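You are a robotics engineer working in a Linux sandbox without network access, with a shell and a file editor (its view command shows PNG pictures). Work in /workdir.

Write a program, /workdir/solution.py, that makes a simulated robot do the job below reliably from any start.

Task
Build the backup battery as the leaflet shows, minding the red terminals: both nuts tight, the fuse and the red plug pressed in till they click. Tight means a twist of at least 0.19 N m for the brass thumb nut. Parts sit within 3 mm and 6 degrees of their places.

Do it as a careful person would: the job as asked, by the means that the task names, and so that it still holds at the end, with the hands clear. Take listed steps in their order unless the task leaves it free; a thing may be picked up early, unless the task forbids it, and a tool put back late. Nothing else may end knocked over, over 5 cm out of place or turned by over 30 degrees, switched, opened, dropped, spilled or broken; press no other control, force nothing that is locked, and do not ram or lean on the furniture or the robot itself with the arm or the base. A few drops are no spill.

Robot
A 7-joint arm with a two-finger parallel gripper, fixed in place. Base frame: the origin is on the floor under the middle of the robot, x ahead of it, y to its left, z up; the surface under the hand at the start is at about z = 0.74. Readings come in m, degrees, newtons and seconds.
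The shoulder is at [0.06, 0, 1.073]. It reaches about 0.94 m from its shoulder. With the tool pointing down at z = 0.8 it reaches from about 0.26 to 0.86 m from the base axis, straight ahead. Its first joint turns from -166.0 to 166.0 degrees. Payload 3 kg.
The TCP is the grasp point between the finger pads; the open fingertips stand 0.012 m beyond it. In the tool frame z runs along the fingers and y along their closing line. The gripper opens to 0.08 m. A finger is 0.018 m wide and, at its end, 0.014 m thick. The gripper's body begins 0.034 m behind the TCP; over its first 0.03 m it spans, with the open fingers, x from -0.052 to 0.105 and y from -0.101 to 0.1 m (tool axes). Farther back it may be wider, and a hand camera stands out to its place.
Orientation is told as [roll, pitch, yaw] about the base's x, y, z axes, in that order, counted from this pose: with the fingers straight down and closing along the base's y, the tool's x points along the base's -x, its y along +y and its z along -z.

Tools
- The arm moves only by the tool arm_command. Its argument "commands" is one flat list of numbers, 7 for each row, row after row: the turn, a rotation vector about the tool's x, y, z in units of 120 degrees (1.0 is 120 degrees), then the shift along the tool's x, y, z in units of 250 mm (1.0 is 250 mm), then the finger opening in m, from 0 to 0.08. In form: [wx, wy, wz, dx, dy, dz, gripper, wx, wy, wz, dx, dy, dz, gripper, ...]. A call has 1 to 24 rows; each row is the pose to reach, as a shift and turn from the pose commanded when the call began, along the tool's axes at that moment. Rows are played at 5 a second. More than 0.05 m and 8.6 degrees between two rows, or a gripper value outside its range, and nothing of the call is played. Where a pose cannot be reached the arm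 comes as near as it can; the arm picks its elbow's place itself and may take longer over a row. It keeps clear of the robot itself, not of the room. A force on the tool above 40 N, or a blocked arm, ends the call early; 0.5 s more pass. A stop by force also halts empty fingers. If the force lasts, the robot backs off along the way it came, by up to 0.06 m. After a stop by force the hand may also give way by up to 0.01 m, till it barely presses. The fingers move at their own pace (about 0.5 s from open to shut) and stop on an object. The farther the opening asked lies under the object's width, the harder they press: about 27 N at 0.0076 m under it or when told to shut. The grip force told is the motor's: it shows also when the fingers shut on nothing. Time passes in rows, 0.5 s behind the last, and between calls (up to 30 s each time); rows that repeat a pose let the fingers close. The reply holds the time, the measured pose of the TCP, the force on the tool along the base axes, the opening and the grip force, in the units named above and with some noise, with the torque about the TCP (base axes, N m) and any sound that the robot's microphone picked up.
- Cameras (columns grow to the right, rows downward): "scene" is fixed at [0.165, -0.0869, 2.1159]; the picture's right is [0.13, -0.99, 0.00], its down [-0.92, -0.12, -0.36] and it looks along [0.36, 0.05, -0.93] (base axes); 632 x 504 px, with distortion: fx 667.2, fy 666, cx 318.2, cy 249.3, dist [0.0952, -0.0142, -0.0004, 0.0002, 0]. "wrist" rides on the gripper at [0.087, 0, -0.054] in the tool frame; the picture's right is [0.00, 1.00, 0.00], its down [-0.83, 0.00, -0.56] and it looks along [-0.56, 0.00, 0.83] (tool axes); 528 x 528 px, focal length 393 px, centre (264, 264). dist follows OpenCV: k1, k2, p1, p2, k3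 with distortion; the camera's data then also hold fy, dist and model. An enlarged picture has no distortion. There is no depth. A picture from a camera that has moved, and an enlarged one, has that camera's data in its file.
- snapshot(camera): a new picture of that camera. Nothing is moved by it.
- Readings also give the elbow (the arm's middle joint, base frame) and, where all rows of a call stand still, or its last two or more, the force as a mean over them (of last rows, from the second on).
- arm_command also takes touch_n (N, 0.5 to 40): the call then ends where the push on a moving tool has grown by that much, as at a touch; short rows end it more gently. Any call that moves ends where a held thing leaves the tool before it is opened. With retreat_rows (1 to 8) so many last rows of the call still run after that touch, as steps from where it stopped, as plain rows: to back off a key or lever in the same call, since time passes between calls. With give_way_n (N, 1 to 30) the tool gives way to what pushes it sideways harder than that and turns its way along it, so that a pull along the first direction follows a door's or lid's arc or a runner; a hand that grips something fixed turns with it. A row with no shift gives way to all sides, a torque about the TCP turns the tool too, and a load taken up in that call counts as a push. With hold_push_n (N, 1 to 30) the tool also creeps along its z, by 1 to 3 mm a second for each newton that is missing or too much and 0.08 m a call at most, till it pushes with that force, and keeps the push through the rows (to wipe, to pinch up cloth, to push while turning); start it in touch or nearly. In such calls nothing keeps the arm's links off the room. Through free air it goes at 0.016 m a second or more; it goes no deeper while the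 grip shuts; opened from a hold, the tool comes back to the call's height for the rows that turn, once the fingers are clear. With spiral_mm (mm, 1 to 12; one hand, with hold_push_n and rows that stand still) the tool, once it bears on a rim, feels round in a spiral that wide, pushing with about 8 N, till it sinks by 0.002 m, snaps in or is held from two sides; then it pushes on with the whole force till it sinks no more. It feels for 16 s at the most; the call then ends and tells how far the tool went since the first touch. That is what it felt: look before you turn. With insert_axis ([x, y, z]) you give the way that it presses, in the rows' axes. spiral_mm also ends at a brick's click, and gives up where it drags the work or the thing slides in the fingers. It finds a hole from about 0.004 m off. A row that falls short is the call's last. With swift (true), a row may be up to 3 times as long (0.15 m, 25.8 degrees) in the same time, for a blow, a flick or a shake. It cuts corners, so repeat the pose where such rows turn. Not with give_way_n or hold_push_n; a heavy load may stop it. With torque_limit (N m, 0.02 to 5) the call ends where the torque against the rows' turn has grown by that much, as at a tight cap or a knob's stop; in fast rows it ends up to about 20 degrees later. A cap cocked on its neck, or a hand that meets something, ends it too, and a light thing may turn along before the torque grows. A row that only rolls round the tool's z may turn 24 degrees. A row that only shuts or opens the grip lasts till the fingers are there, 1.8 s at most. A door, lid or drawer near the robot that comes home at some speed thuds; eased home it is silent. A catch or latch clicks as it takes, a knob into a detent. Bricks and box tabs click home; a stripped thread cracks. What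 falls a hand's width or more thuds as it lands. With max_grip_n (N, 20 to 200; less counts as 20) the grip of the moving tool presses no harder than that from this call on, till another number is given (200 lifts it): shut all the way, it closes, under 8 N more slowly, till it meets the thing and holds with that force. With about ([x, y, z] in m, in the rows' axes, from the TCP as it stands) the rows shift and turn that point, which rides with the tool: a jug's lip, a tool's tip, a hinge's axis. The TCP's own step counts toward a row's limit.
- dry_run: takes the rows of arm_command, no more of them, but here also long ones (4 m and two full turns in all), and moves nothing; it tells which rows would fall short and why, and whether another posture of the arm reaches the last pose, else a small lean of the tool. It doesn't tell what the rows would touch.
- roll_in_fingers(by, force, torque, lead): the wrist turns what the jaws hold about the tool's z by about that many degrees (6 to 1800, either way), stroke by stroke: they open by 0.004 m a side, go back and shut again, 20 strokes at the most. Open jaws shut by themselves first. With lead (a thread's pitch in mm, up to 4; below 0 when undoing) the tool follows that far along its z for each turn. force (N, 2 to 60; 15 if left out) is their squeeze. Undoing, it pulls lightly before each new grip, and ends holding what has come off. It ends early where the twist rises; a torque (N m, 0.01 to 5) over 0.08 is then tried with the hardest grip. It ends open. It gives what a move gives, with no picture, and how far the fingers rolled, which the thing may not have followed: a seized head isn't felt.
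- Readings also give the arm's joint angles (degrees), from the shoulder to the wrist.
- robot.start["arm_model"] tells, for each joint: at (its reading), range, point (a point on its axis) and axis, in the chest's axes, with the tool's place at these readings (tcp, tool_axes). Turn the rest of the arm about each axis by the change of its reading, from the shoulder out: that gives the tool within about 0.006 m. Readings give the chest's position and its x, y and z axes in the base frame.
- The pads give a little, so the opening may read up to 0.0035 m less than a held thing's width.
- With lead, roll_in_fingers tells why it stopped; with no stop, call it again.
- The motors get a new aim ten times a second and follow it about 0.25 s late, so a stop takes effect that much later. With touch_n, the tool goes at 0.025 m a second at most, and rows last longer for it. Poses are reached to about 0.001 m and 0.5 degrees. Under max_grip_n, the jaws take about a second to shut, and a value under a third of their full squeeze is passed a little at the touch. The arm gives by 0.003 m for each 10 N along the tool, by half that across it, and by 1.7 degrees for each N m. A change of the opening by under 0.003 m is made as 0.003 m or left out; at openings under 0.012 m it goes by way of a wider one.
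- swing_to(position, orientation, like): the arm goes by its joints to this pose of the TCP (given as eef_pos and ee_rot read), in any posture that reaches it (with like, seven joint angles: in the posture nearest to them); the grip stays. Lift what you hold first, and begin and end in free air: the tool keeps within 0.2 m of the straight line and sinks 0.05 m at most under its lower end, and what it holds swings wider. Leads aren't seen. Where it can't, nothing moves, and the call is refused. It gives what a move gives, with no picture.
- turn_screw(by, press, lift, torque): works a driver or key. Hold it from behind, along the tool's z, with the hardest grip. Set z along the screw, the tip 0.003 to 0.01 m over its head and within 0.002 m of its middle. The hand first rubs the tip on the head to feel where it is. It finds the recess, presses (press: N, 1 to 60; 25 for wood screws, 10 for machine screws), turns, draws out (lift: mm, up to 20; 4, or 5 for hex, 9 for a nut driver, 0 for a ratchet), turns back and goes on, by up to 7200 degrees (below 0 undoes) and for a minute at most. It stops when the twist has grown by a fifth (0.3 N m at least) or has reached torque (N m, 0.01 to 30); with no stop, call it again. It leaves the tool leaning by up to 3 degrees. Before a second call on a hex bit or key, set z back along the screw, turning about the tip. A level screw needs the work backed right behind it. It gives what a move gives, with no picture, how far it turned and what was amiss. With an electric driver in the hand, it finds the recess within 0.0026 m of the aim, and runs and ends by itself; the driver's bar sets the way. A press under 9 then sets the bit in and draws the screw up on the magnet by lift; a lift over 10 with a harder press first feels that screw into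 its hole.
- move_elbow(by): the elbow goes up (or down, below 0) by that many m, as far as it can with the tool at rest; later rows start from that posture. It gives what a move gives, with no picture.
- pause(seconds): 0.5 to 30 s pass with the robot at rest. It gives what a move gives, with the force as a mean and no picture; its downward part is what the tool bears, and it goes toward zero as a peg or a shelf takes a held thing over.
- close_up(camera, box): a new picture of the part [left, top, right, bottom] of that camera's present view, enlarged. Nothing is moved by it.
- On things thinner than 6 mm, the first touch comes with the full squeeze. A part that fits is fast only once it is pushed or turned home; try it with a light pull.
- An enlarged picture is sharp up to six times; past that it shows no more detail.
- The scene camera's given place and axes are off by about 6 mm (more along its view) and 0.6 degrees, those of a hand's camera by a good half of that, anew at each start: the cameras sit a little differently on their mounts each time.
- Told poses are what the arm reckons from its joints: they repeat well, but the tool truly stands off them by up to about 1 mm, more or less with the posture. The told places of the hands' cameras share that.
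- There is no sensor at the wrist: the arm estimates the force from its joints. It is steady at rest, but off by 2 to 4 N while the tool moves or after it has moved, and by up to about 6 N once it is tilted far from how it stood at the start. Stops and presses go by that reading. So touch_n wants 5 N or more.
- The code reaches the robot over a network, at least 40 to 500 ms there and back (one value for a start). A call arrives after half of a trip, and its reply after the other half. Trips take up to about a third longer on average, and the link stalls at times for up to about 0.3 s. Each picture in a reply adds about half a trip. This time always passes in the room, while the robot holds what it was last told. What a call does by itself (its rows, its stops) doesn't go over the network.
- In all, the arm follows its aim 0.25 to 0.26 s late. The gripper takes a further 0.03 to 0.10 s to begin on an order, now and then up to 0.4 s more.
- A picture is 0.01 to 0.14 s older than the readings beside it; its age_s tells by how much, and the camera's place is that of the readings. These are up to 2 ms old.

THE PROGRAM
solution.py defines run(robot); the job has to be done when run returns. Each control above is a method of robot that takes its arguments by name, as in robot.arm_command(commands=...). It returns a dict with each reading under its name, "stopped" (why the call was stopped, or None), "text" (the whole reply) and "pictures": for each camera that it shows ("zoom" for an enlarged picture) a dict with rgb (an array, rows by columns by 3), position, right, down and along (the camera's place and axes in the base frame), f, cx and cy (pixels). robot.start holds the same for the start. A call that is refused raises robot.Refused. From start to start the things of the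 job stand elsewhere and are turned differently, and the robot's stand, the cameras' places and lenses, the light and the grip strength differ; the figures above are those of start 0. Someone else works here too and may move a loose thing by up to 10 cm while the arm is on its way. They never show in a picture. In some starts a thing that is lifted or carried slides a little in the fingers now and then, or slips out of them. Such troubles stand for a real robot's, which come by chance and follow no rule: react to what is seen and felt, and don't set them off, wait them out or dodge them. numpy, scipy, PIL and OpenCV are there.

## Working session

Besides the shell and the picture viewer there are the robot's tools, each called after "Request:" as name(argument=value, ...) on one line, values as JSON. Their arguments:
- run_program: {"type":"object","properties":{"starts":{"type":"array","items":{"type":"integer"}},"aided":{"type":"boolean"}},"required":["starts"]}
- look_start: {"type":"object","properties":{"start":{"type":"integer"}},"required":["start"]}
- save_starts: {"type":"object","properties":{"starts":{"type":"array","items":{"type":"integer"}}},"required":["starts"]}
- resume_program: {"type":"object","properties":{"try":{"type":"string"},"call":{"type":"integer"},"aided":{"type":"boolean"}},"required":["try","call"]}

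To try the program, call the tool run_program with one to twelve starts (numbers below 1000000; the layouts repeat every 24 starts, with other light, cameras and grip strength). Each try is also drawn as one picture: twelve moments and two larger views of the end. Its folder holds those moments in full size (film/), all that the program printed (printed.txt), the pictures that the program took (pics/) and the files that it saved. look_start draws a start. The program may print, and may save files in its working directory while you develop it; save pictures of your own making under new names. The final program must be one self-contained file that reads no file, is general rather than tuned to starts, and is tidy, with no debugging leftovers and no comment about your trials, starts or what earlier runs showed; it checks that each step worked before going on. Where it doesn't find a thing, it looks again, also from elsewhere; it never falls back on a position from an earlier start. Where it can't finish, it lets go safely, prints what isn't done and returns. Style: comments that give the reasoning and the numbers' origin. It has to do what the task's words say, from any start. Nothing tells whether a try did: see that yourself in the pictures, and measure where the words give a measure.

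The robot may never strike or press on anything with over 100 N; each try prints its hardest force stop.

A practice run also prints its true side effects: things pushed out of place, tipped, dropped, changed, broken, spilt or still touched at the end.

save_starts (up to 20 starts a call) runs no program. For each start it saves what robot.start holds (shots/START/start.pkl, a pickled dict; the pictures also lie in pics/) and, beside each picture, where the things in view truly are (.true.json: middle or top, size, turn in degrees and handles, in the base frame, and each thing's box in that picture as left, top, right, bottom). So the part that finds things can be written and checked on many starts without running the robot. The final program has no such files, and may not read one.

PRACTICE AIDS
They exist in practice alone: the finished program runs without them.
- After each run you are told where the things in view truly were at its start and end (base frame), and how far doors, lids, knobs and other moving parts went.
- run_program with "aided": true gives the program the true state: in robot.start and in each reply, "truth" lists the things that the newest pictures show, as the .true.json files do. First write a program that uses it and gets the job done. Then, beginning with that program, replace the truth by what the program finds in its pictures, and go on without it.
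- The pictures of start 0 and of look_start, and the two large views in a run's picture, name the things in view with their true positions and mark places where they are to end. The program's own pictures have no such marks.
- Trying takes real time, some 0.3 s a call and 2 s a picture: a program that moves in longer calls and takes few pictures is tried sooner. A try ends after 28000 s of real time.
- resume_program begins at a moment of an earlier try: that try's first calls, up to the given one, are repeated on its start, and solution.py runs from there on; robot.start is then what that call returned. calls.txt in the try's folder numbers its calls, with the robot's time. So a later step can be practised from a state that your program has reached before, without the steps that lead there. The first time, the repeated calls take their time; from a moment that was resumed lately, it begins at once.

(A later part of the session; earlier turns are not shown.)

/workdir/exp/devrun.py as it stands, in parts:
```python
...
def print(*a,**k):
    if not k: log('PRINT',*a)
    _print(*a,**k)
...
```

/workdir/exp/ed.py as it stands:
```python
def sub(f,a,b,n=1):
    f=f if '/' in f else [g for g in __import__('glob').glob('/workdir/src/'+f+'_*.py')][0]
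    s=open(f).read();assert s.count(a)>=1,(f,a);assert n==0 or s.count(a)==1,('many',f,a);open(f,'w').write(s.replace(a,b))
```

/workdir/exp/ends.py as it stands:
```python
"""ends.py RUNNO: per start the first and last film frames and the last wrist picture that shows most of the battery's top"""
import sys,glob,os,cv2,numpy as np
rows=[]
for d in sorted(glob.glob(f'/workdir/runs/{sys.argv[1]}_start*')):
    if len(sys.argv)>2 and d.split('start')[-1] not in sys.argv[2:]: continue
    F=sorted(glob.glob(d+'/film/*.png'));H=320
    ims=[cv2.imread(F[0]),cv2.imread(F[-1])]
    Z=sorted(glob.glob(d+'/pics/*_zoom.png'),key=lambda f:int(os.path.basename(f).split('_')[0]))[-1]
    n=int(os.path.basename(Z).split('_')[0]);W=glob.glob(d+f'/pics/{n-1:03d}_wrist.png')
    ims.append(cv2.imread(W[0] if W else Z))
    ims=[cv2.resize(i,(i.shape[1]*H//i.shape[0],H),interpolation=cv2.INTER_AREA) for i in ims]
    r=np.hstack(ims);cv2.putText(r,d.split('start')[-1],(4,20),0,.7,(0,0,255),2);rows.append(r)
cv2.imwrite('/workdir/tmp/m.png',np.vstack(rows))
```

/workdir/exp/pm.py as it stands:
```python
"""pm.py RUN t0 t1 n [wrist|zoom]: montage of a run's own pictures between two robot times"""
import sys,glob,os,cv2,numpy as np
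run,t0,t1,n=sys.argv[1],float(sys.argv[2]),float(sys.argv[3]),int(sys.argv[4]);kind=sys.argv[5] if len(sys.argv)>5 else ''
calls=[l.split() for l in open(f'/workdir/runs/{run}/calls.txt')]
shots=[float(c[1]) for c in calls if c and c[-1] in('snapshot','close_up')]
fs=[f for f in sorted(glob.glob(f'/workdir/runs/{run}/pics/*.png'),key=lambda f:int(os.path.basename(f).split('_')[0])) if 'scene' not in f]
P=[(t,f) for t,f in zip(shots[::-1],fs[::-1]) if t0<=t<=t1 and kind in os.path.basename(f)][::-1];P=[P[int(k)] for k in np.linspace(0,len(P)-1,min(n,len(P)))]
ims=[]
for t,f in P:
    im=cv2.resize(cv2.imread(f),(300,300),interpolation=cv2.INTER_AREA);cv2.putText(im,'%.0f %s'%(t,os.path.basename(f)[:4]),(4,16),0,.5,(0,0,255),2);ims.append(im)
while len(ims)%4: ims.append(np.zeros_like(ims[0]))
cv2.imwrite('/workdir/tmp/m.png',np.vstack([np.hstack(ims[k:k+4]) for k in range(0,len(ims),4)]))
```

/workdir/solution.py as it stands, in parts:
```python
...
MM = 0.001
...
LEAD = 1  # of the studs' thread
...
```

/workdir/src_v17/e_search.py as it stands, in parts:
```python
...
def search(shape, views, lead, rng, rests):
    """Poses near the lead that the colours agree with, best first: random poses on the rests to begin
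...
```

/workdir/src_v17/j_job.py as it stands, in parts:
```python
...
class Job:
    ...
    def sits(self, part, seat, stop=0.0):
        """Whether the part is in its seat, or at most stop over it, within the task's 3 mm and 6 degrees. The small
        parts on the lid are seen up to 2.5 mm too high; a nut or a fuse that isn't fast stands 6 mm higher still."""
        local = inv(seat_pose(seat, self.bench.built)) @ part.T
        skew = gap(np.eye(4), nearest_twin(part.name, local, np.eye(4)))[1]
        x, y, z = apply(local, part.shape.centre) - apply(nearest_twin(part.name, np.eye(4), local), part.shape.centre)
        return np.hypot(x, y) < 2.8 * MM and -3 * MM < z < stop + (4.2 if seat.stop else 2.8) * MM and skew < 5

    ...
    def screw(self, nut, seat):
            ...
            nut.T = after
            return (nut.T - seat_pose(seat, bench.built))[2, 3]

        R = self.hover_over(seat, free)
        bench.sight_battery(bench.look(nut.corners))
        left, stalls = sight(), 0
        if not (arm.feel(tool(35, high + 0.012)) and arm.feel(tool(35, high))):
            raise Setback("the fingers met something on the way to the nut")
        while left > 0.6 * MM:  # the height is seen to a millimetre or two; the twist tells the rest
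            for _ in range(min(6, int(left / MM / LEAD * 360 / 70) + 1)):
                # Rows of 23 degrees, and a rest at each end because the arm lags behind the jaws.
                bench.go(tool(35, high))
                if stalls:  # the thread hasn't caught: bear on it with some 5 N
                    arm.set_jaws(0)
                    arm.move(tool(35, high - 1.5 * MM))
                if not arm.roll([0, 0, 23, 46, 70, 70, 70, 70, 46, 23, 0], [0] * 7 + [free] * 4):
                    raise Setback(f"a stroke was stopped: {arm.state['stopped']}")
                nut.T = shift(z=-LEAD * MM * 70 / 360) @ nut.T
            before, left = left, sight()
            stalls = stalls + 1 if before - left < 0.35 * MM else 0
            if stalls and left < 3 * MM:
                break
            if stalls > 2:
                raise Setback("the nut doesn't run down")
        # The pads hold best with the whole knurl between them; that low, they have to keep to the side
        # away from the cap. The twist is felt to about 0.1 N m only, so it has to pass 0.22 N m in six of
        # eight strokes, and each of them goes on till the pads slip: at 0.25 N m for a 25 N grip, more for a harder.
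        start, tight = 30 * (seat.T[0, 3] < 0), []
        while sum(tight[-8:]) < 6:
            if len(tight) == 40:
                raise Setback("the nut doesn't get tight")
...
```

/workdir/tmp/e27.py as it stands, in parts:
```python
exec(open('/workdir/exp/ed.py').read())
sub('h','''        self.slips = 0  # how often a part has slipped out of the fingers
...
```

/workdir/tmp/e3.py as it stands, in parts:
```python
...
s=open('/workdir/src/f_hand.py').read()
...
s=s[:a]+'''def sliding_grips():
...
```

View /workdir/tmp/m.png

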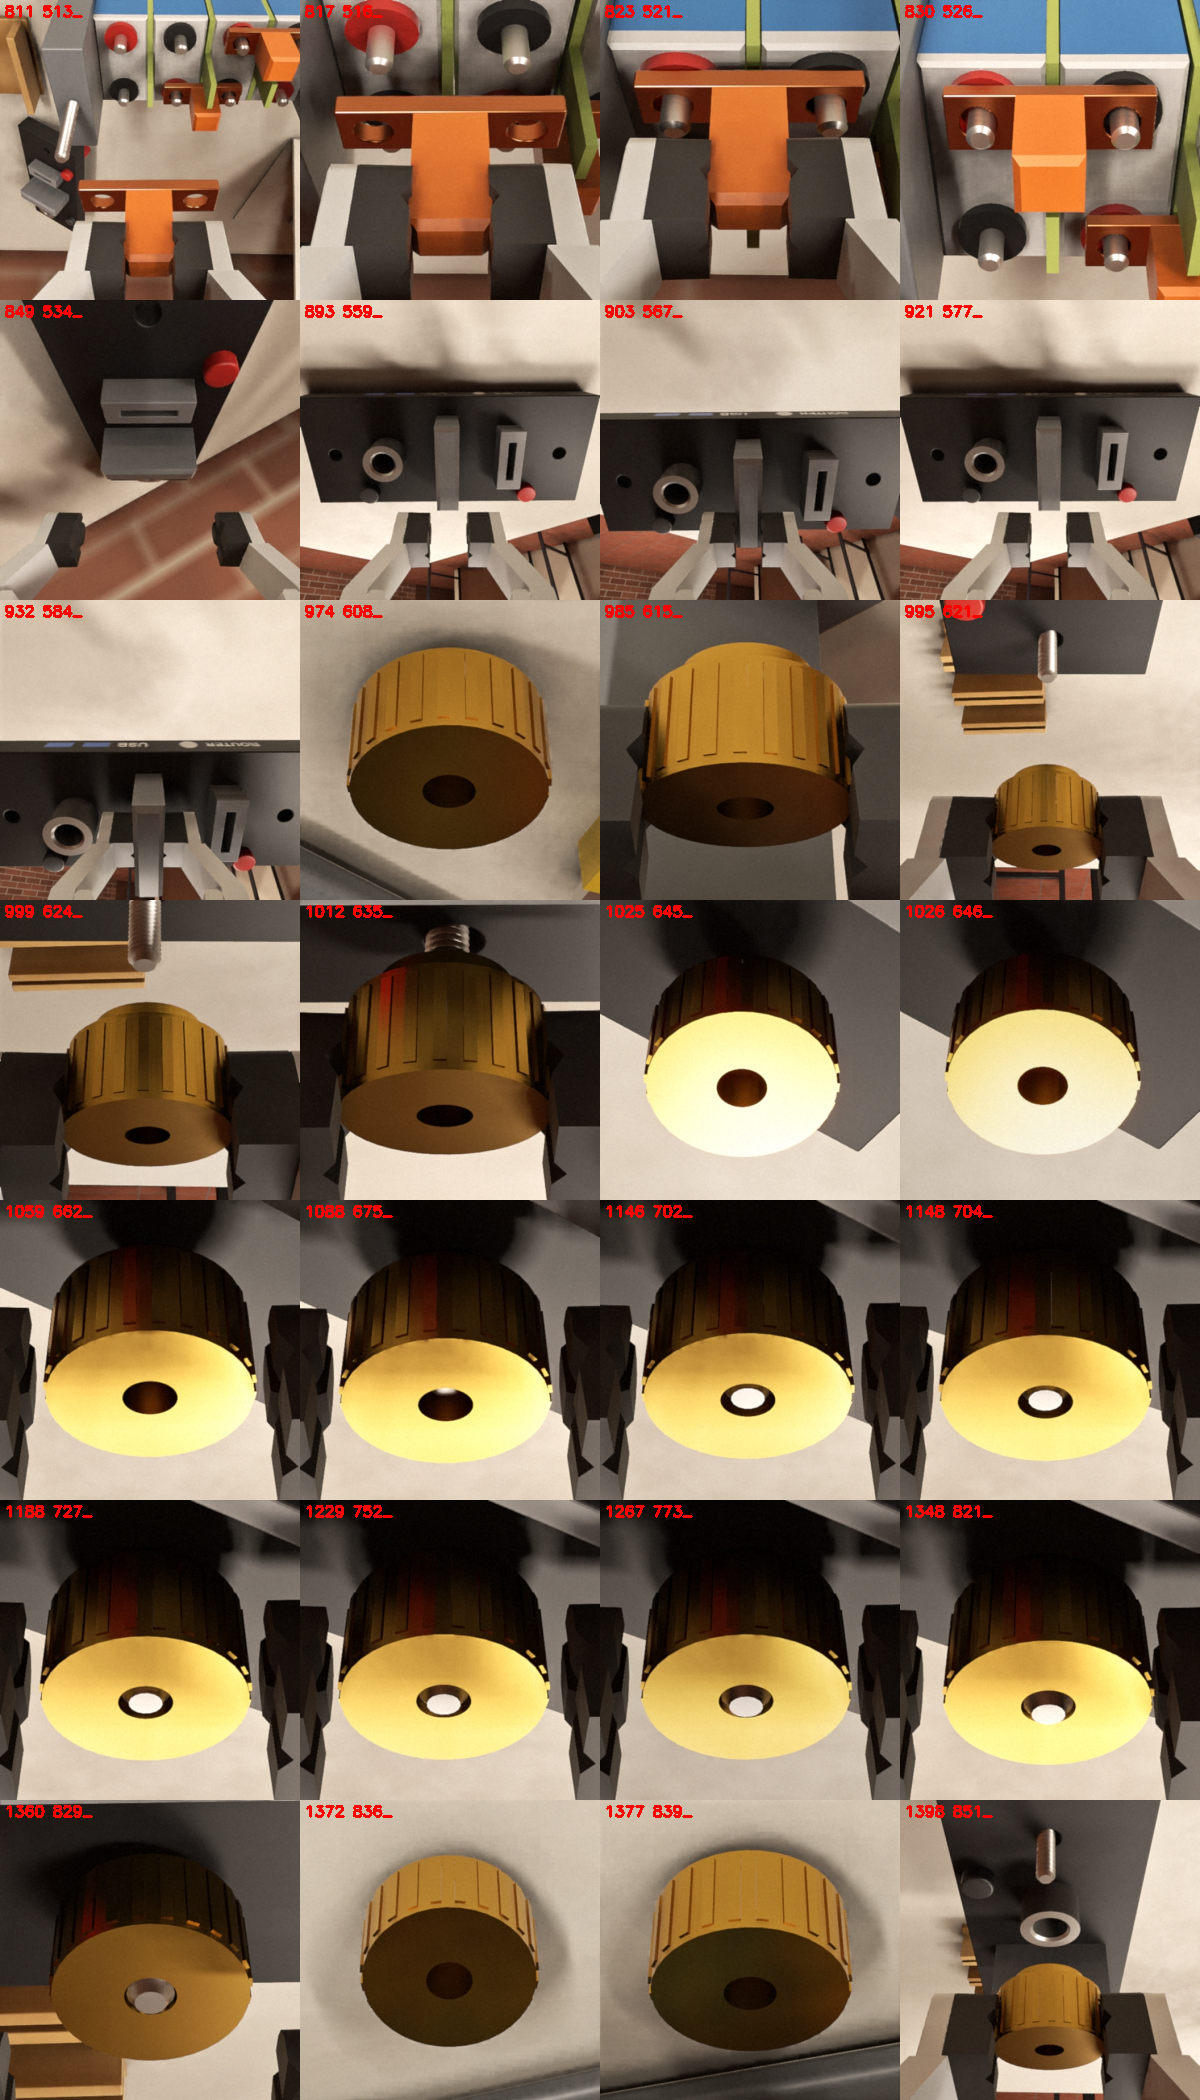

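```bash
cd /workdir; python3 - <<'E'
import glob,re,numpy as np
steps=[];false=[];N=0;lims=[]
for f in sorted(glob.glob('runs/03[1-9]*/log.txt')+glob.glob('runs/0[45]*/log.txt')):
    if f[5:8] in('044','046','041','042'): continue
    L=open(f).read().split('\n');seq=[];state=None;plan=''
    for i,l in enumerate(L):
        if ' plan ' in l: plan=l.split('plan ')[1][:18]
        if 'its limit' in l or re.search(r'above|40 N',l): lims.append((f[5:18],plan,l[15:40],re.search(r'F \[.*?\]',l)[0] if 'F [' in l else '',L[i-1][15:60]))
        m=re.search(r'   nut (\S+) \[(.*?)\]',l)
        if m and state!='t': seq.append(float(m[2].split()[2]))
        if 'tight?' in l and seq and state!='t':
            state='t';N+=1;s=np.array(seq[:-1])
            for k in range(1,len(s)):
                if s[k]-seq[-1]>1.0:
                    steps.append(s[k-1]-s[k])
                    if s[k-1]-s[k]<.35: false.append((f[5:18],np.round(seq,1)))
        if 'VERIFY' in l: seq=[];state=None
print(N,len(steps),np.percentile(steps,[0,1,5,50,95,100]));[print(x) for x in false]
[print(x) for x in lims]
E
```

```text
140 534 [0.18   0.6033 0.8765 1.2    1.6135 1.98  ]
('034_start73/l', array([6.4, 5.2, 4.9, 3. , 2.6, 0.8, 0.5, 0.5]))
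('043_start56/l', array([7.8, 6.3, 6.1, 4.2, 3.1, 2. , 1.2, 2. , 2.1]))
('031_start28/l', 'cell 1 at [0.36 0.', '  ! arm_command stopped i', 'F [-0.4, 0.6, -5.3]', ' battery 0.55 [-0.3  -0.72 -0.51]mm [0.02 0.1')
('033_start49/l', 'the right nut at [', '  ! arm_command stopped i', 'F [0.3, -0.6, 0.5]', '  tight? False -0.02 [-0.5, 0.0, 0.3]')
('033_start51/l', 'the fuse at [0.52 ', '  ! arm_command stopped i', 'F [-3.6, 0.7, -1.6]', 'lan the fuse at [0.52 0.35 0.76] w 29.0 tcp [')
('033_start51/l', 'the fuse at [0.52 ', 'RINT the fuse: stopped on', '', '  ! arm_command stopped in row 4: the force o')
('033_start51/l', 'the fuse at [0.52 ', '  ! arm_command stopped i', 'F [-1.0, 1.2, -0.4]', 'lan the fuse at [0.52 0.35 0.76] w 29.0 tcp [')
('033_start51/l', 'the fuse at [0.52 ', 'RINT the fuse: stopped on', '', '  ! arm_command stopped in row 2: the force o')
('033_start51/l', 'the fuse at [0.52 ', '  ! arm_command stopped i', 'F [-3.7, -0.7, 3.6]', 'lan the fuse at [0.52 0.35 0.76] w 29.0 tcp [')
('033_start51/l', 'the fuse at [0.52 ', 'RINT the fuse: stopped on', '', '  ! arm_command stopped in row 2: the force o')
('033_start51/l', 'the fuse at [0.52 ', '  ! arm_command stopped i', 'F [-6.4, -1.0, 6.3]', 'lan the fuse at [0.52 0.35 0.76] w 29.0 tcp [')
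('033_start51/l', 'the fuse at [0.52 ', 'RINT the fuse: stopped on', '', '  ! arm_command stopped in row 2: the force o')
('033_start51/l', 'the fuse at [0.52 ', '  ! arm_command stopped i', 'F [-4.4, -3.0, 6.7]', 'lan the fuse at [0.52 0.35 0.76] w 29.0 tcp [')
('033_start51/l', 'the fuse at [0.52 ', 'RINT the fuse: stopped on', '', '  ! arm_command stopped in row 2: the force o')
('033_start51/l', 'the fuse at [0.52 ', '  ! arm_command stopped i', 'F [-3.5, 2.8, 1.5]', 'lan the fuse at [0.52 0.35 0.76] w 29.0 tcp [')
('033_start51/l', 'the fuse at [0.52 ', 'RINT the fuse: stopped on', '', '  ! arm_command stopped in row 2: the force o')
('033_start51/l', 'the fuse at [0.52 ', '  ! arm_command stopped i', 'F [-2.3, 3.0, 0.1]', 'lan the fuse at [0.52 0.35 0.76] w 29.0 tcp [')
('033_start51/l', 'the fuse at [0.52 ', 'RINT the fuse: stopped on', '', '  ! arm_command stopped in row 2: the force o')
('033_start51/l', 'the fuse at [0.52 ', '  ! arm_command stopped i', 'F [-3.5, 1.2, 4.6]', 'lan the fuse at [0.52 0.35 0.76] w 29.0 tcp [')
('033_start51/l', 'the fuse at [0.52 ', 'RINT the fuse: stopped on', '', '  ! arm_command stopped in row 2: the force o')
('033_start51/l', 'the fuse at [0.52 ', '  ! arm_command stopped i', 'F [-2.9, 2.2, 1.8]', 'lan the fuse at [0.52 0.35 0.76] w 29.0 tcp [')
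('033_start51/l', 'the fuse at [0.52 ', 'RINT the fuse: stopped on', '', '  ! arm_command stopped in row 2: the force o')
('033_start51/l', 'the fuse at [0.52 ', '  ! arm_command stopped i', 'F [-4.5, -3.0, 7.0]', 'lan the fuse at [0.52 0.35 0.76] w 29.0 tcp [')
('033_start51/l', 'the fuse at [0.52 ', 'RINT the fuse: stopped on', '', '  ! arm_command stopped in row 2: the force o')
('033_start51/l', 'the fuse at [0.52 ', '  ! arm_command stopped i', 'F [-4.0, -1.4, 7.0]', 'lan the fuse at [0.52 0.35 0.76] w 29.0 tcp [')
('033_start51/l', 'the fuse at [0.52 ', 'RINT the fuse: stopped on', '', '  ! arm_command stopped in row 2: the force o')
('033_start51/l', 'the fuse at [0.52 ', '  ! arm_command stopped i', 'F [-2.1, 2.5, 0.4]', 'lan the fuse at [0.52 0.35 0.76] w 29.0 tcp [')
('033_start51/l', 'the fuse at [0.52 ', 'RINT the fuse: stopped on', '', '  ! arm_command stopped in row 2: the force o')
('033_start51/l', 'the fuse at [0.52 ', '  ! arm_command stopped i', 'F [-2.0, -1.5, 0.7]', 'lan the fuse at [0.52 0.35 0.76] w 29.0 tcp [')
('033_start51/l', 'the fuse at [0.52 ', 'RINT the fuse: stopped on', '', '  ! arm_command stopped in row 2: the force o')
('033_start51/l', 'the fuse at [0.52 ', '  ! arm_command stopped i', 'F [-1.5, 0.2, 0.6]', 'lan the fuse at [0.52 0.35 0.76] w 29.0 tcp [')
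('033_start51/l', 'the fuse at [0.52 ', 'RINT the fuse: stopped on', '', '  ! arm_command stopped in row 2: the force o')
('033_start51/l', 'the fuse at [0.52 ', '  ! arm_command stopped i', 'F [-1.8, 0.1, 1.5]', 'lan the fuse at [0.52 0.35 0.76] w 29.0 tcp [')
('033_start51/l', 'the fuse at [0.52 ', 'RINT the fuse: stopped on', '', '  ! arm_command stopped in row 2: the force o')
('033_start51/l', 'the fuse at [0.52 ', '  ! arm_command stopped i', 'F [-4.9, -3.2, 6.9]', 'lan the fuse at [0.52 0.35 0.76] w 29.0 tcp [')
('033_start51/l', 'the fuse at [0.52 ', 'RINT the fuse: stopped on', '', '  ! arm_command stopped in row 2: the force o')
('033_start51/l', 'the fuse at [0.52 ', '  ! arm_command stopped i', 'F [-4.1, -1.0, 5.3]', 'lan the fuse at [0.52 0.35 0.76] w 29.0 tcp [')
('033_start51/l', 'the fuse at [0.52 ', 'RINT the fuse: stopped on', '', '  ! arm_command stopped in row 2: the force o')
('033_start51/l', 'the fuse at [0.52 ', '  ! arm_command stopped i', 'F [-5.5, -1.9, 6.1]', 'lan the fuse at [0.52 0.35 0.76] w 29.0 tcp [')
('033_start51/l', 'the fuse at [0.52 ', 'RINT the fuse: stopped on', '', '  ! arm_command stopped in row 2: the force o')
('035_start104/', 'cell 2 at [0.45 0.', '  ! arm_command stopped i', 'F [-0.4, -0.9, 0.2]', ' inspect [0.79 0.59] [-0.25 -0.03 -0.  ]mm [-')
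('036_start32/l', '', '  ! arm_command stopped i', 'F [-0.3, -0.2, -1.1]', '  ! arm_command stopped in row 3: the force o')
('036_start32/l', '', '  ! arm_command stopped i', 'F [-1.0, -1.0, 1.3]', '  REFUSED swing_to it found no way there; not')
('037_start12/l', 'cell 3 at [0.18 0.', '  ! arm_command stopped i', 'F [-0.1, 0.3, 0.9]', ' inspect [0.6 0.5] [ 0.11  0.18 -0.  ]mm [-0.')
('043_start56/l', 'cell 2 at [0.45 0.', '  ! arm_command stopped i', 'F [2.0, 0.5, -1.0]', ' inspect [0.79 0.62] [-0.17 -0.55  0.  ]mm [ ')
('047_start24/l', 'cell 1 at [0.58 0.', '  ! arm_command stopped i', 'F [-1.7, -0.2, -1.5]', 'eans [-18] 0')
('047_start56/l', 'cell 1 at [0.27 0.', '  ! arm_command stopped i', 'F [1.1, -0.2, -0.2]', 'eans [18] 0')
```

```bash
cd /workdir; python3 - <<'E'
exec(open('exp/ed.py').read())
sub('j','''        while left > 0.6 * MM:  # the height is seen to a millimetre or two; the twist tells the rest
            for _ in range(min(6, int(left / MM / LEAD * 360 / 70) + 1)):
''','''        # The nut's height is seen up to 3.5 mm wrong, but its changes to 0.3 mm. So it is turned, 1.2 mm at a
        # time, till it stops sinking: twice over if it still seems high. One that hasn't caught stands 6 mm up.
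        while not stalls or left > 2.2 * MM * stalls:
            for _ in range(6):
''')
sub('j','''            if stalls and left < 3 * MM:
                break
''','')
sub('j','are seen up to 2.5 mm too high','are seen up to 3.5 mm too high')
sub('j','(4.2 if seat.stop else 2.8)','(4.4 if seat.stop else 2.8)')
E
sed -n '/def screw/,/def push_home/p' src/j_job.py; python3 build.py; awk 'length>120' solution.py | wc -l; rm -rf src_v18; cp -r src src_v18
```

```text
    def screw(self, nut, seat):
        """Run the nut down and tighten it. The strokes keep within 35 degrees of the frame's y, where the
        fingers clear the sockets, and their tips stay 8 mm over the nut's foot, above the terminals' caps."""
        arm, bench = self.arm, self.bench
        free, high, low = 30 * MM, (8 + TIP) * MM, (3 + TIP) * MM

        def tool(angle, height):
            return pose(rz(angle) @ R, nut.T[:3, 3] + height * UP)

        def sight():
            """Follow the nut, and the battery that the strokes drag along. Returns the way left to go."""
            views, before = bench.look(nut.corners, wide=False), nut.T
            if adjust([nut], views, bench.things, (3, 1.5, 0.8, 0.5), (0.5, 0.5, 0.01, 1.5, 1.5, 3)) < 0.35:
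                nut.T = before
                raise Setback("the nut can't be made out")
            after, nut.T = nut.T, before
            bench.shift_battery(shift(*(after - before)[:2, 3]) @ bench.built[0].T)
            nut.T = after
            return (nut.T - seat_pose(seat, bench.built))[2, 3]

        R = self.hover_over(seat, free)
        bench.sight_battery(bench.look(nut.corners))
        left, stalls = sight(), 0
        if not (arm.feel(tool(35, high + 0.012)) and arm.feel(tool(35, high))):
            raise Setback("the fingers met something on the way to the nut")
        # The nut's height is seen up to 3.5 mm wrong, but its changes to 0.3 mm. So it is turned, 1.2 mm at a
        # time, till it stops sinking: twice over if it still seems high. One that hasn't caught stands 6 mm up.
        while not stalls or left > 2.2 * MM * stalls:
            for _ in range(6):
                # Rows of 23 degrees, and a rest at each end because the arm lags behind the jaws.
                bench.go(tool(35, high))
                if stalls:  # the thread hasn't caught: bear on it with some 5 N
                    arm.set_jaws(0)
                    arm.move(tool(35, high - 1.5 * MM))
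                if not arm.roll([0, 0, 23, 46, 70, 70, 70, 70, 46, 23, 0], [0] * 7 + [free] * 4):
                    raise Setback(f"a stroke was stopped: {arm.state['stopped']}")
                nut.T = shift(z=-LEAD * MM * 70 / 360) @ nut.T
            before, left = left, sight()
            stalls = stalls + 1 if before - left < 0.35 * MM else 0
            if stalls > 2:
                raise Setback("the nut doesn't run down")
        # The pads hold best with the whole knurl between them; that low, they have to keep to the side
        # away from the cap. The twist is felt to about 0.1 N m only, so it has to pass 0.22 N m in six of
        # eight strokes, and each of them goes on till the pads slip: at 0.25 N m for a 25 N grip, more for a harder.
        start, tight = 30 * (seat.T[0, 3] < 0), []
        while sum(tight[-8:]) < 6:
            if len(tight) == 40:
                raise Setback("the nut doesn't get tight")
            bench.go(tool(start, high))
            if len(tight) % 4 == 0:
                sight()
            arm.feel(tool(start, low))
            arm.set_jaws(0)
            tight.append(not arm.roll(range(5, 31, 5), torque_limit=0.22))
            if tight[-1]:
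                arm.roll(np.linspace(0, gap(arm.T, tool(start - 30, low))[1], 5)[1:])
            arm.set_jaws(free)
        arm.feel(shift(z=0.025) @ arm.aim)

    def push_home(self, tool, travel):
2658 lines
0
```

```bash
cd /workdir; sed -i "s/# the thread hasn't caught: bear on it/# the thread may not have caught: bear on it/" src/j_job.py; python3 build.py; rm -rf src_v18; cp -r src src_v18; md5sum solution.py
```

```text
2658 lines
9db0424522ca501e716564090c9a1dc2  solution.py
```

Request:
run_program(starts=[246,247,248,249,250,251])

```text
start 246: the program ran to its end; ended at 1550 s after 1045 calls; force stops 0; side effects: none; picture: runs/058_start246/film.png
truly, at the start (base frame, m): battery frame middle [0.42, 0.36, 0.821], turned 52.0 degrees; blue battery cell middle [0.274, 0.432, 0.79], turned 101.0 degrees; blue battery cell middle [0.242, 0.75, 0.79], turned -9.0 degrees; blue battery cell middle [0.264, 0.572, 0.79], turned 127.0 degrees; blue battery cell middle [0.19, 0.471, 0.79], turned -90.0 degrees; green cell divider middle [0.325, 0.688, 0.796], turned -49.0 degrees; orange cell link middle [0.466, 0.603, 0.753], turned -70.0 degrees; green cell divider middle [0.353, 0.656, 0.796], turned -49.0 degrees; orange cell link middle [0.585, 0.537, 0.753], turned 108.0 degrees; green cell divider middle [0.377, 0.628, 0.796], turned -49.0 degrees; orange cell link middle [0.573, 0.398, 0.758], turned -8.0 degrees; black battery lid middle [0.784, 0.402, 0.764], turned -45.0 degrees; brass thumb nut middle [0.398, 0.52, 0.748], turned 175.0 degrees; brass thumb nut middle [0.639, 0.124, 0.748], turned -1.0 degrees; yellow fuse middle [0.655, 0.587, 0.744], turned -121.0 degrees; red isolator plug middle [0.544, 0.574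, 0.749], turned -76.0 degrees
truly, at the end (base frame, m): battery frame middle [0.419, 0.362, 0.821], turned 51.0 degrees; black battery lid middle [0.419, 0.362, 0.878], turned 51.0 degrees; brass thumb nut middle [0.462, 0.415, 0.893], turned -93.0 degrees; red isolator plug middle [0.441, 0.39, 0.906], turned 51.0 degrees; lid rest middle [0.696, 0.378, 0.756], turned -43.0 degrees; link board middle [0.559, 0.332, 0.747], turned -45.0 degrees; fuse block middle [0.661, 0.279, 0.748], turned -45.0 degrees
the rear link: the link seems to have been moved
the rear link: the link isn't where it was
the right nut: the nut lies otherwise than it seemed
The battery is built.

start 247: the program ran to its end; ended at 1488 s after 1042 calls; force stops 0; side effects: none; picture: runs/058_start247/film.png
truly, at the start (base frame, m): battery frame middle [0.633, -0.004, 0.821], turned -93.0 degrees; blue battery cell middle [0.744, 0.073, 0.79], turned 30.0 degrees; blue battery cell middle [0.446, 0.01, 0.79], turned -155.0 degrees; blue battery cell middle [0.476, 0.112, 0.79], turned -92.0 degrees; blue battery cell middle [0.605, 0.324, 0.79], turned 54.0 degrees; green cell divider middle [0.716, 0.28, 0.796], turned -104.0 degrees; orange cell link middle [0.567, -0.337, 0.753], turned -54.0 degrees; green cell divider middle [0.705, 0.239, 0.796], turned -104.0 degrees; orange cell link middle [0.505, 0.048, 0.753], turned 56.0 degrees; green cell divider middle [0.697, 0.202, 0.796], turned -104.0 degrees; orange cell link middle [0.522, -0.211, 0.75], turned -52.0 degrees; black battery lid middle [0.801, -0.254, 0.768], turned -175.0 degrees; brass thumb nut middle [0.431, -0.161, 0.748], turned -38.0 degrees; brass thumb nut middle [0.516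, -0.007, 0.748], turned -89.0 degrees; yellow fuse middle [0.722, -0.094, 0.744], turned -107.0 degrees; red isolator plug middle [0.493, -0.078, 0.749], turned -65.0 degrees
truly, at the end (base frame, m): battery frame middle [0.623, -0.003, 0.821], turned -93.0 degrees; blue battery cell middle [0.62, -0.049, 0.799], turned 87.0 degrees; black battery lid middle [0.623, -0.004, 0.878], turned -94.0 degrees; brass thumb nut middle [0.619, -0.072, 0.893], turned 54.0 degrees; red isolator plug middle [0.62, -0.04, 0.906], turned -95.0 degrees; link board middle [0.536, -0.167, 0.747], turned -83.0 degrees; fuse block middle [0.615, -0.27, 0.748], turned -90.0 degrees; lid rest middle [0.727, -0.271, 0.756], turned -91.0 degrees; backup battery leaflet middle [0.895, 0.107, 0.873], turned -87.0 degrees
The battery is built.

start 248: the program ran to its end; ended at 1749 s after 1094 calls; force stops 0; side effects: none; picture: runs/058_start248/film.png
truly, at the start (base frame, m): battery frame middle [0.532, 0.563, 0.821], turned 38.0 degrees; blue battery cell middle [0.548, 0.368, 0.79], turned 125.0 degrees; blue battery cell middle [0.187, 0.59, 0.79], turned 57.0 degrees; blue battery cell middle [0.454, 0.315, 0.79], turned 144.0 degrees; blue battery cell middle [0.267, 0.575, 0.79], turned 143.0 degrees; green cell divider middle [0.353, 0.671, 0.796], turned -74.0 degrees; orange cell link middle [0.523, 0.267, 0.757], turned -56.0 degrees; green cell divider middle [0.365, 0.63, 0.796], turned -74.0 degrees; orange cell link middle [0.661, 0.527, 0.753], turned 71.0 degrees; green cell divider middle [0.375, 0.594, 0.796], turned -74.0 degrees; orange cell link middle [0.661, 0.128, 0.753], turned 135.0 degrees; black battery lid middle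 [0.822, 0.371, 0.769], turned -157.0 degrees; brass thumb nut middle [0.635, 0.475, 0.748], turned 104.0 degrees; brass thumb nut middle [0.877, 0.26, 0.748], turned -134.0 degrees; yellow fuse middle [0.427, 0.434, 0.744], turned 144.0 degrees; red isolator plug middle [0.616, 0.407, 0.749], turned -164.0 degrees
truly, at the end (base frame, m): battery frame middle [0.533, 0.56, 0.821], turned 37.0 degrees; blue battery cell middle [0.521, 0.551, 0.799], turned -143.0 degrees; blue battery cell middle [0.497, 0.533, 0.799], turned 37.0 degrees; blue battery cell middle [0.546, 0.569, 0.799], turned 37.0 degrees; blue battery cell middle [0.57, 0.588, 0.799], turned -143.0 degrees; green cell divider middle [0.51, 0.542, 0.813], turned -143.0 degrees; orange cell link middle [0.521, 0.527, 0.853], turned -143.0 degrees; green cell divider middle [0.534, 0.56, 0.813], turned -144.0 degrees; orange cell link middle [0.57, 0.564, 0.853], turned 37.0 degrees; green cell divider middle [0.558, 0.578, 0.813], turned 36.0 degrees; orange cell link middle [0.524, 0.574, 0.853], turned -143.0 degrees; black battery lid middle [0.535, 0.56, 0.878], turned 37.0 degrees; brass thumb nut middle [0.478, 0.519, 0.893], turned 179.0 degrees; brass thumb nut middle [0.588, 0.601, 0.893], turned -129.0 degrees; yellow fuse middle [0.506, 0.539, 0.903], turned -143.0 degrees; red isolator plug middle [0.563, 0.582, 0.906], turned 37.0 degrees
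the right front link: the link slipped out of the fingers
the right front link: the link slipped out of the fingers
The battery is built.

start 249: the program ran to its end; ended at 1518 s after 985 calls; force stops 0; side effects: none; picture: runs/058_start249/film.png
truly, at the start (base frame, m): battery frame middle [0.477, 0.271, 0.821], turned 13.0 degrees; blue battery cell middle [0.5, 0.566, 0.79], turned -177.0 degrees; blue battery cell middle [0.763, 0.396, 0.79], turned 138.0 degrees; blue battery cell middle [0.759, 0.263, 0.79], turned 9.0 degrees; blue battery cell middle [0.451, 0.462, 0.79], turned 47.0 degrees; green cell divider middle [0.652, 0.588, 0.796], turned -76.0 degrees; orange cell link middle [0.629, 0.228, 0.753], turned 27.0 degrees; green cell divider middle [0.662, 0.547, 0.796], turned -76.0 degrees; orange cell link middle [0.5, -0.014, 0.753], turned -70.0 degrees; green cell divider middle [0.671, 0.511, 0.796], turned -76.0 degrees; orange cell link middle [0.68, 0.332, 0.753], turned 150.0 degrees; black battery lid middle [0.763, 0.168, 0.779], turned 6.0 degrees; brass thumb nut middle [0.427, 0.105, 0.748], turned 82.0 degrees; brass thumb nut middle [0.69, -0.053, 0.748], turned -120.0 degrees; yellow fuse middle [0.658, 0.151, 0.744], turned -2.0 degrees; red isolator plug middle [0.822, 0.042, 0.749], turned 25.0 degrees
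truly, at the end (base frame, m): battery frame middle [0.476, 0.272, 0.821], turned 12.0 degrees; blue battery cell middle [0.461, 0.269, 0.799], turned -169.0 degrees; blue battery cell middle [0.521, 0.281, 0.799], turned -169.0 degrees; blue battery cell middle [0.431, 0.263, 0.799], turned 11.0 degrees; blue battery cell middle [0.491, 0.276, 0.799], turned 12.0 degrees; black battery lid middle [0.476, 0.272, 0.878], turned 12.0 degrees; brass thumb nut middle [0.543, 0.286, 0.893], turned 66.0 degrees; brass thumb nut middle [0.409, 0.258, 0.893], turned 64.0 degrees; yellow fuse middle [0.441, 0.264, 0.904], turned 10.0 degrees; red isolator plug middle [0.512, 0.279, 0.906], turned 12.0 degrees; fuse block middle [0.615, 0.03, 0.748], turned -90.0 degrees; link board middle [0.58, 0.14, 0.747], turned -90.0 degrees; lid rest middle [0.715, 0.075, 0.756], turned -90.0 degrees
The battery is built.

start 250: the program ran to its end; ended at 1739 s after 1006 calls; force stops 0; side effects: none; picture: runs/058_start250/film.png
truly, at the start (base frame, m): battery frame middle [0.551, 0.481, 0.821], turned -45.0 degrees; blue battery cell middle [0.517, 0.728, 0.79], turned -77.0 degrees; blue battery cell middle [0.352, 0.789, 0.79], turned 174.0 degrees; blue battery cell middle [0.44, 0.347, 0.79], turned -138.0 degrees; blue battery cell middle [0.252, 0.551, 0.79], turned 146.0 degrees; green cell divider middle [0.329, 0.659, 0.796], turned -35.0 degrees; orange cell link middle [0.448, 0.448, 0.753], turned 167.0 degrees; green cell divider middle [0.364, 0.635, 0.796], turned -35.0 degrees; orange cell link middle [0.67, 0.596, 0.753], turned 174.0 degrees; green cell divider middle [0.395, 0.613, 0.796], turned -35.0 degrees; orange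 cell link middle [0.672, 0.169, 0.753], turned -145.0 degrees; black battery lid middle [0.779, 0.469, 0.778], turned -69.0 degrees; brass thumb nut middle [0.812, 0.191, 0.748], turned 123.0 degrees; brass thumb nut middle [0.577, 0.247, 0.748], turned 123.0 degrees; yellow fuse middle [0.489, 0.274, 0.744], turned -5.0 degrees; red isolator plug middle [0.515, 0.349, 0.749], turned -109.0 degrees
truly, at the end (base frame, m): battery frame middle [0.54, 0.452, 0.821], turned -42.0 degrees; blue battery cell middle [0.529, 0.463, 0.799], turned 137.0 degrees; blue battery cell middle [0.574, 0.421, 0.799], turned 138.0 degrees; blue battery cell middle [0.552, 0.442, 0.799], turned -42.0 degrees; blue battery cell middle [0.506, 0.483, 0.799], turned -42.0 degrees; green cell divider middle [0.563, 0.432, 0.813], turned -42.0 degrees; orange cell link middle [0.505, 0.459, 0.853], turned 137.0 degrees; green cell divider middle [0.54, 0.452, 0.813], turned 138.0 degrees; orange cell link middle [0.572, 0.501, 0.752], turned 138.0 degrees; green cell divider middle [0.518, 0.473, 0.813], turned 138.0 degrees; orange cell link middle [0.552, 0.465, 0.853], turned 137.0 degrees; black battery lid middle [0.377, 0.376, 0.764], turned -1.0 degrees; brass thumb nut middle [0.812, 0.191, 0.748], turned 123.0 degrees; brass thumb nut middle [0.577, 0.247, 0.748], turned 123.0 degrees; yellow fuse middle [0.489, 0.274, 0.744], turned -5.0 degrees; red isolator plug middle [0.515, 0.349, 0.749], turned -109.0 degrees
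cell 4: the cell slipped out of the fingers
cell 4: the cell lies otherwise than it seemed
the right front link: the grip on the link failed
the right front link: the hand has no room
the right front link: the hand has no room
the right front link: the hand has no room
the right front link: the link slipped out of the fingers
the right front link: the grip on the link failed
the right front link: the grip on the link failed
the right front link: the grip on the link failed
the right front link: the grip on the link failed
the right front link: the grip on the link failed
the right front link: the grip on the link failed
the right front link: the hand has no room
the right front link: the hand has no room
the right front link: the hand has no room
the right front link: the hand has no room
the right front link: the hand has no room
the right front link: the hand has no room
the right front link: the hand has no room
the right front link: the hand has no room
the right front link: the hand has no room
the right front link: the hand has no room
the right front link: the hand has no room
Given up: the right front link isn't in its place.
Not done: the right front link, the lid, the left nut, the right nut, the fuse, the plug.

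start 251: the program ran to its end; ended at 1351 s after 995 calls; force stops 0; side effects: none; picture: runs/058_start251/film.png
truly, at the start (base frame, m): battery frame middle [0.639, 0.009, 0.821], turned -80.0 degrees; blue battery cell middle [0.448, 0.26, 0.79], turned 132.0 degrees; blue battery cell middle [0.526, 0.06, 0.79], turned -128.0 degrees; blue battery cell middle [0.547, 0.22, 0.79], turned 59.0 degrees; blue battery cell middle [0.756, 0.177, 0.79], turned 48.0 degrees; green cell divider middle [0.646, 0.265, 0.796], turned -79.0 degrees; orange cell link middle [0.45, -0.133, 0.753], turned 122.0 degrees; green cell divider middle [0.654, 0.223, 0.796], turned -79.0 degrees; orange cell link middle [0.679, -0.356, 0.753], turned 163.0 degrees; green cell divider middle [0.661, 0.186, 0.796], turned -79.0 degrees; orange cell link middle [0.524, -0.201, 0.753], turned -1.0 degrees; black battery lid middle [0.923, -0.128, 0.768], turned 61.0 degrees; brass thumb nut middle [0.522, 0.0, 0.748], turned 153.0 degrees; brass thumb nut middle [0.458, -0.208, 0.748], turned -40.0 degrees; yellow fuse middle [0.551, -0.291, 0.744], turned 21.0 degrees; red isolator plug middle [0.426, 0.017, 0.749], turned 104.0 degrees
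truly, at the end (base frame, m): battery frame middle [0.633, 0.008, 0.821], turned -81.0 degrees; blue battery cell middle [0.635, -0.007, 0.799], turned -81.0 degrees; blue battery cell middle [0.631, 0.023, 0.799], turned 99.0 degrees; blue battery cell middle [0.64, -0.037, 0.799], turned 99.0 degrees; blue battery cell middle [0.626, 0.053, 0.799], turned -81.0 degrees; black battery lid middle [0.633, 0.007, 0.878], turned -81.0 degrees; brass thumb nut middle [0.623, 0.076, 0.893], turned -114.0 degrees; brass thumb nut middle [0.644, -0.06, 0.893], turned -66.0 degrees; yellow fuse middle [0.628, 0.043, 0.904], turned 98.0 degrees; red isolator plug middle [0.638, -0.028, 0.906], turned -81.0 degrees; fuse block middle [0.615, -0.27, 0.748], turned -90.0 degrees; lid rest middle [0.849, -0.174, 0.756], turned -68.0 degrees; link board middle [0.58, -0.16, 0.747], turned -90.0 degrees
the middle divider: the divider lies otherwise than it seemed
the middle divider: the divider can't be made out from there
the middle divider: a divider lies 0.013 m from where it was
The battery is built.
```

```bash
cd /workdir; python3 exp/ends.py 058
```

```text
(no output)
```

View /workdir/tmp/m.png

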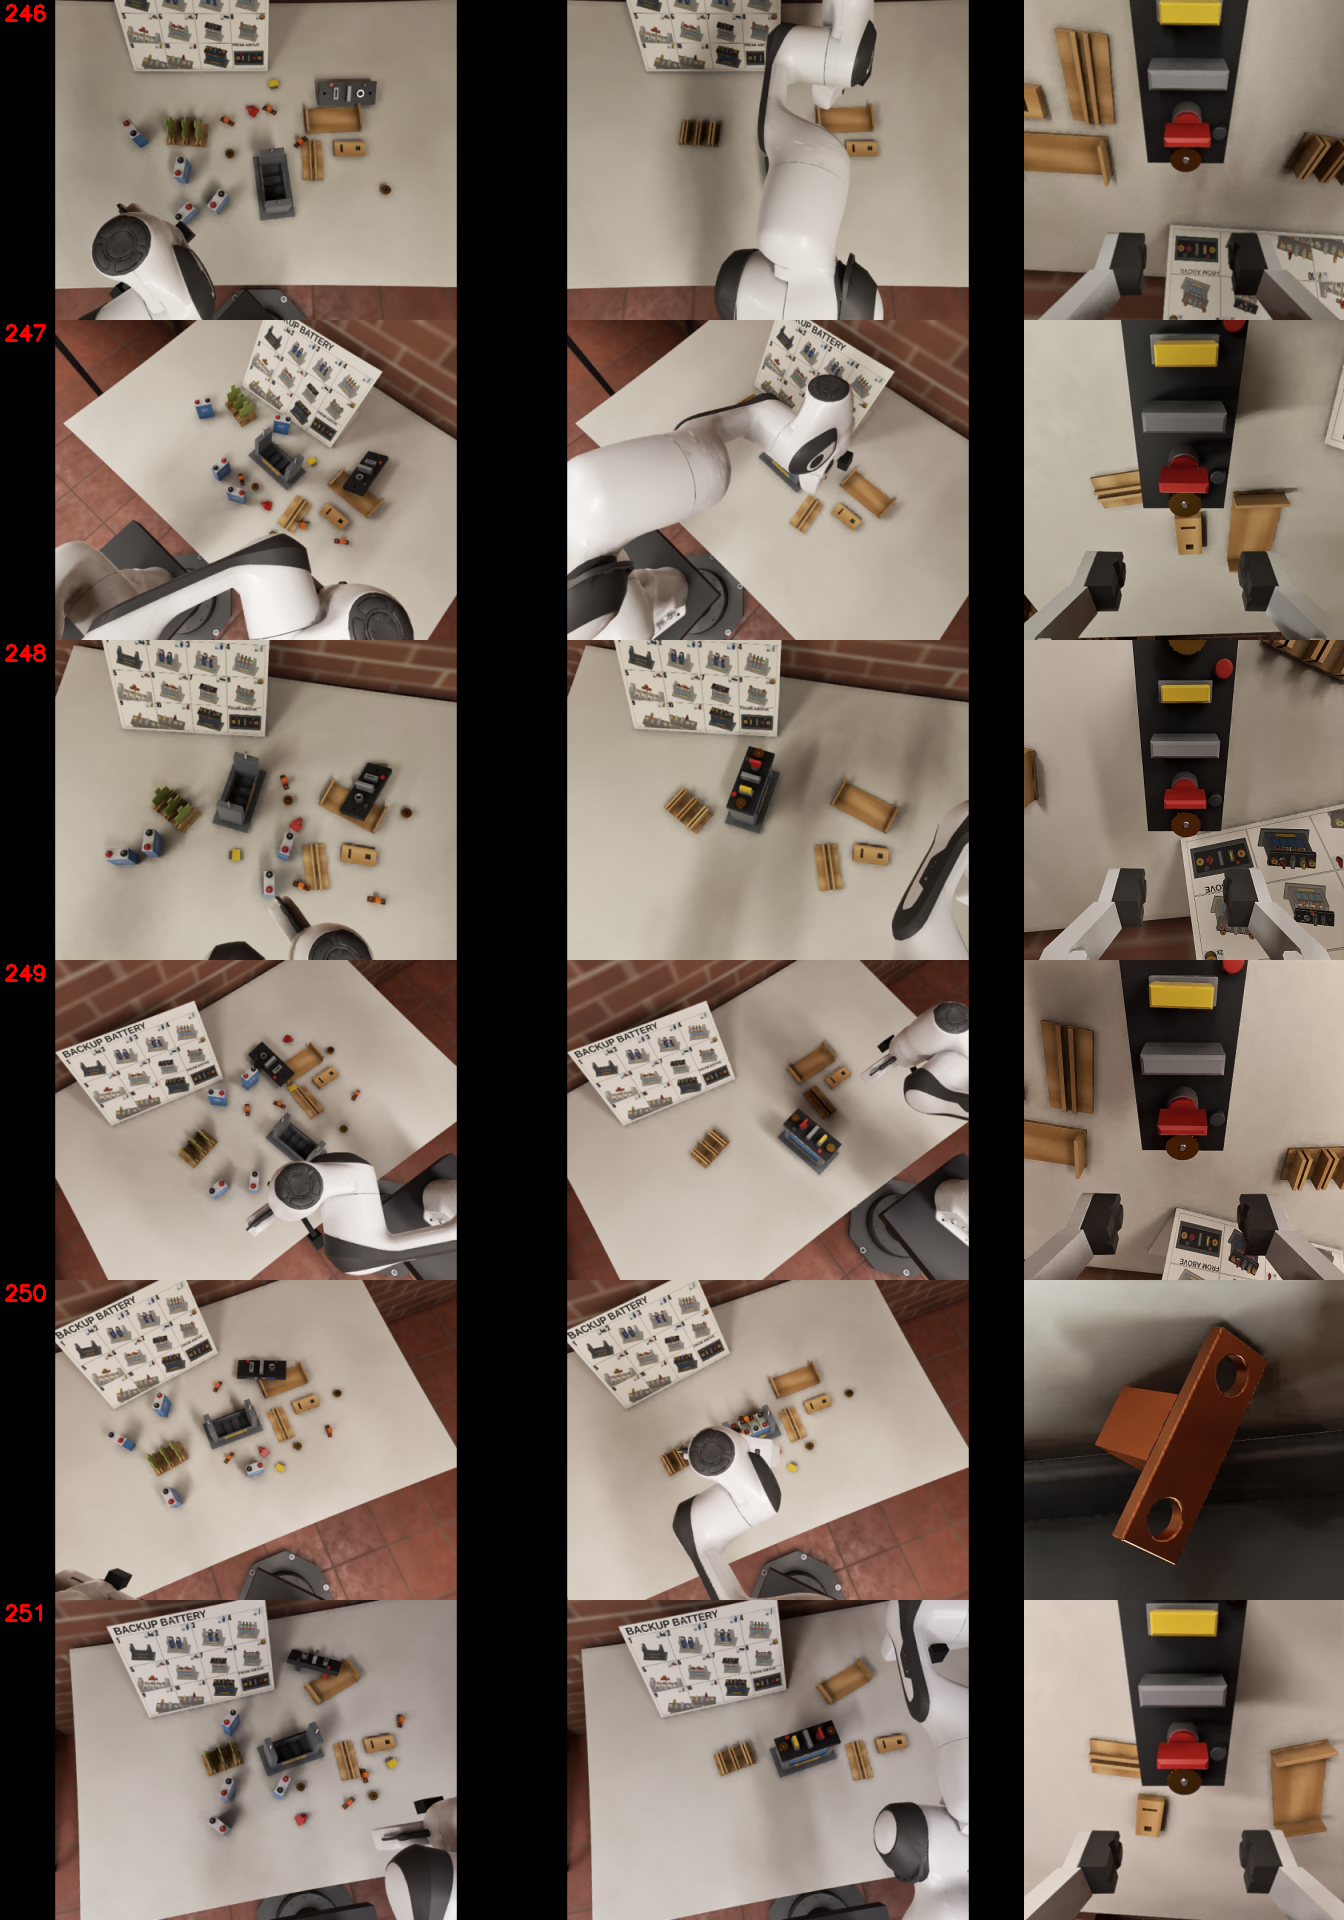

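```bash
cd /workdir; python3 - <<'E'
c=[l.split() for l in open(f'runs/058_start250/calls.txt') if l.strip()]
print('swings at',' '.join(x[0]+':'+x[1].split('.')[0] for x in c if x[-1]=='swing_to' and float(x[1])>480))
E
python3 exp/pm.py 058_start250 590 1250 24 zoom
```

```text
swings at 333:508 348:531 372:561 387:579 409:606 424:627 448:653 463:672 480:691 483:695 486:701 489:705 492:708 495:711 498:715 501:720 504:724 507:727 510:730 513:733 516:738 519:742 522:745 525:750 528:753 532:773 547:809 574:880 589:899 592:905 595:908 600:916 603:921 606:927 609:929 612:933 615:937 618:941 621:944 624:947 627:950 630:953 633:957 636:961 639:965 642:968 645:972 649:1008 667:1031 670:1036 673:1040 677:1072 692:1095 694:1099 697:1105 700:1109 704:1143 719:1161 722:1166 725:1170 729:1205 744:1224 747:1229 750:1233 754:1272 769:1291 772:1296 775:1300 779:1333 794:1352 797:1357 800:1362 804:1401 819:1420 822:1425 825:1429 829:1466 844:1484 847:1489 850:1491 855:1501 858:1505 861:1509 864:1512 867:1515 870:1519 873:1522 876:1526 879:1529 882:1532 885:1535 888:1538 891:1542 894:1545 897:1549 900:1553 903:1577 906:1583 909:1587 912:1593 915:1596 918:1599 921:1602 924:1606 927:1610 930:1613 933:1615 936:1619 939:1622 942:1626 945:1630 948:1634 951:1637 954:1659 957:1665 960:1669 963:1675 966:1678 969:1682 972:1686 975:1689 978:1693 981:1696 984:1699 987:1704 990:1708 993:1711 996:1715 999:1719 1002:1722
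```

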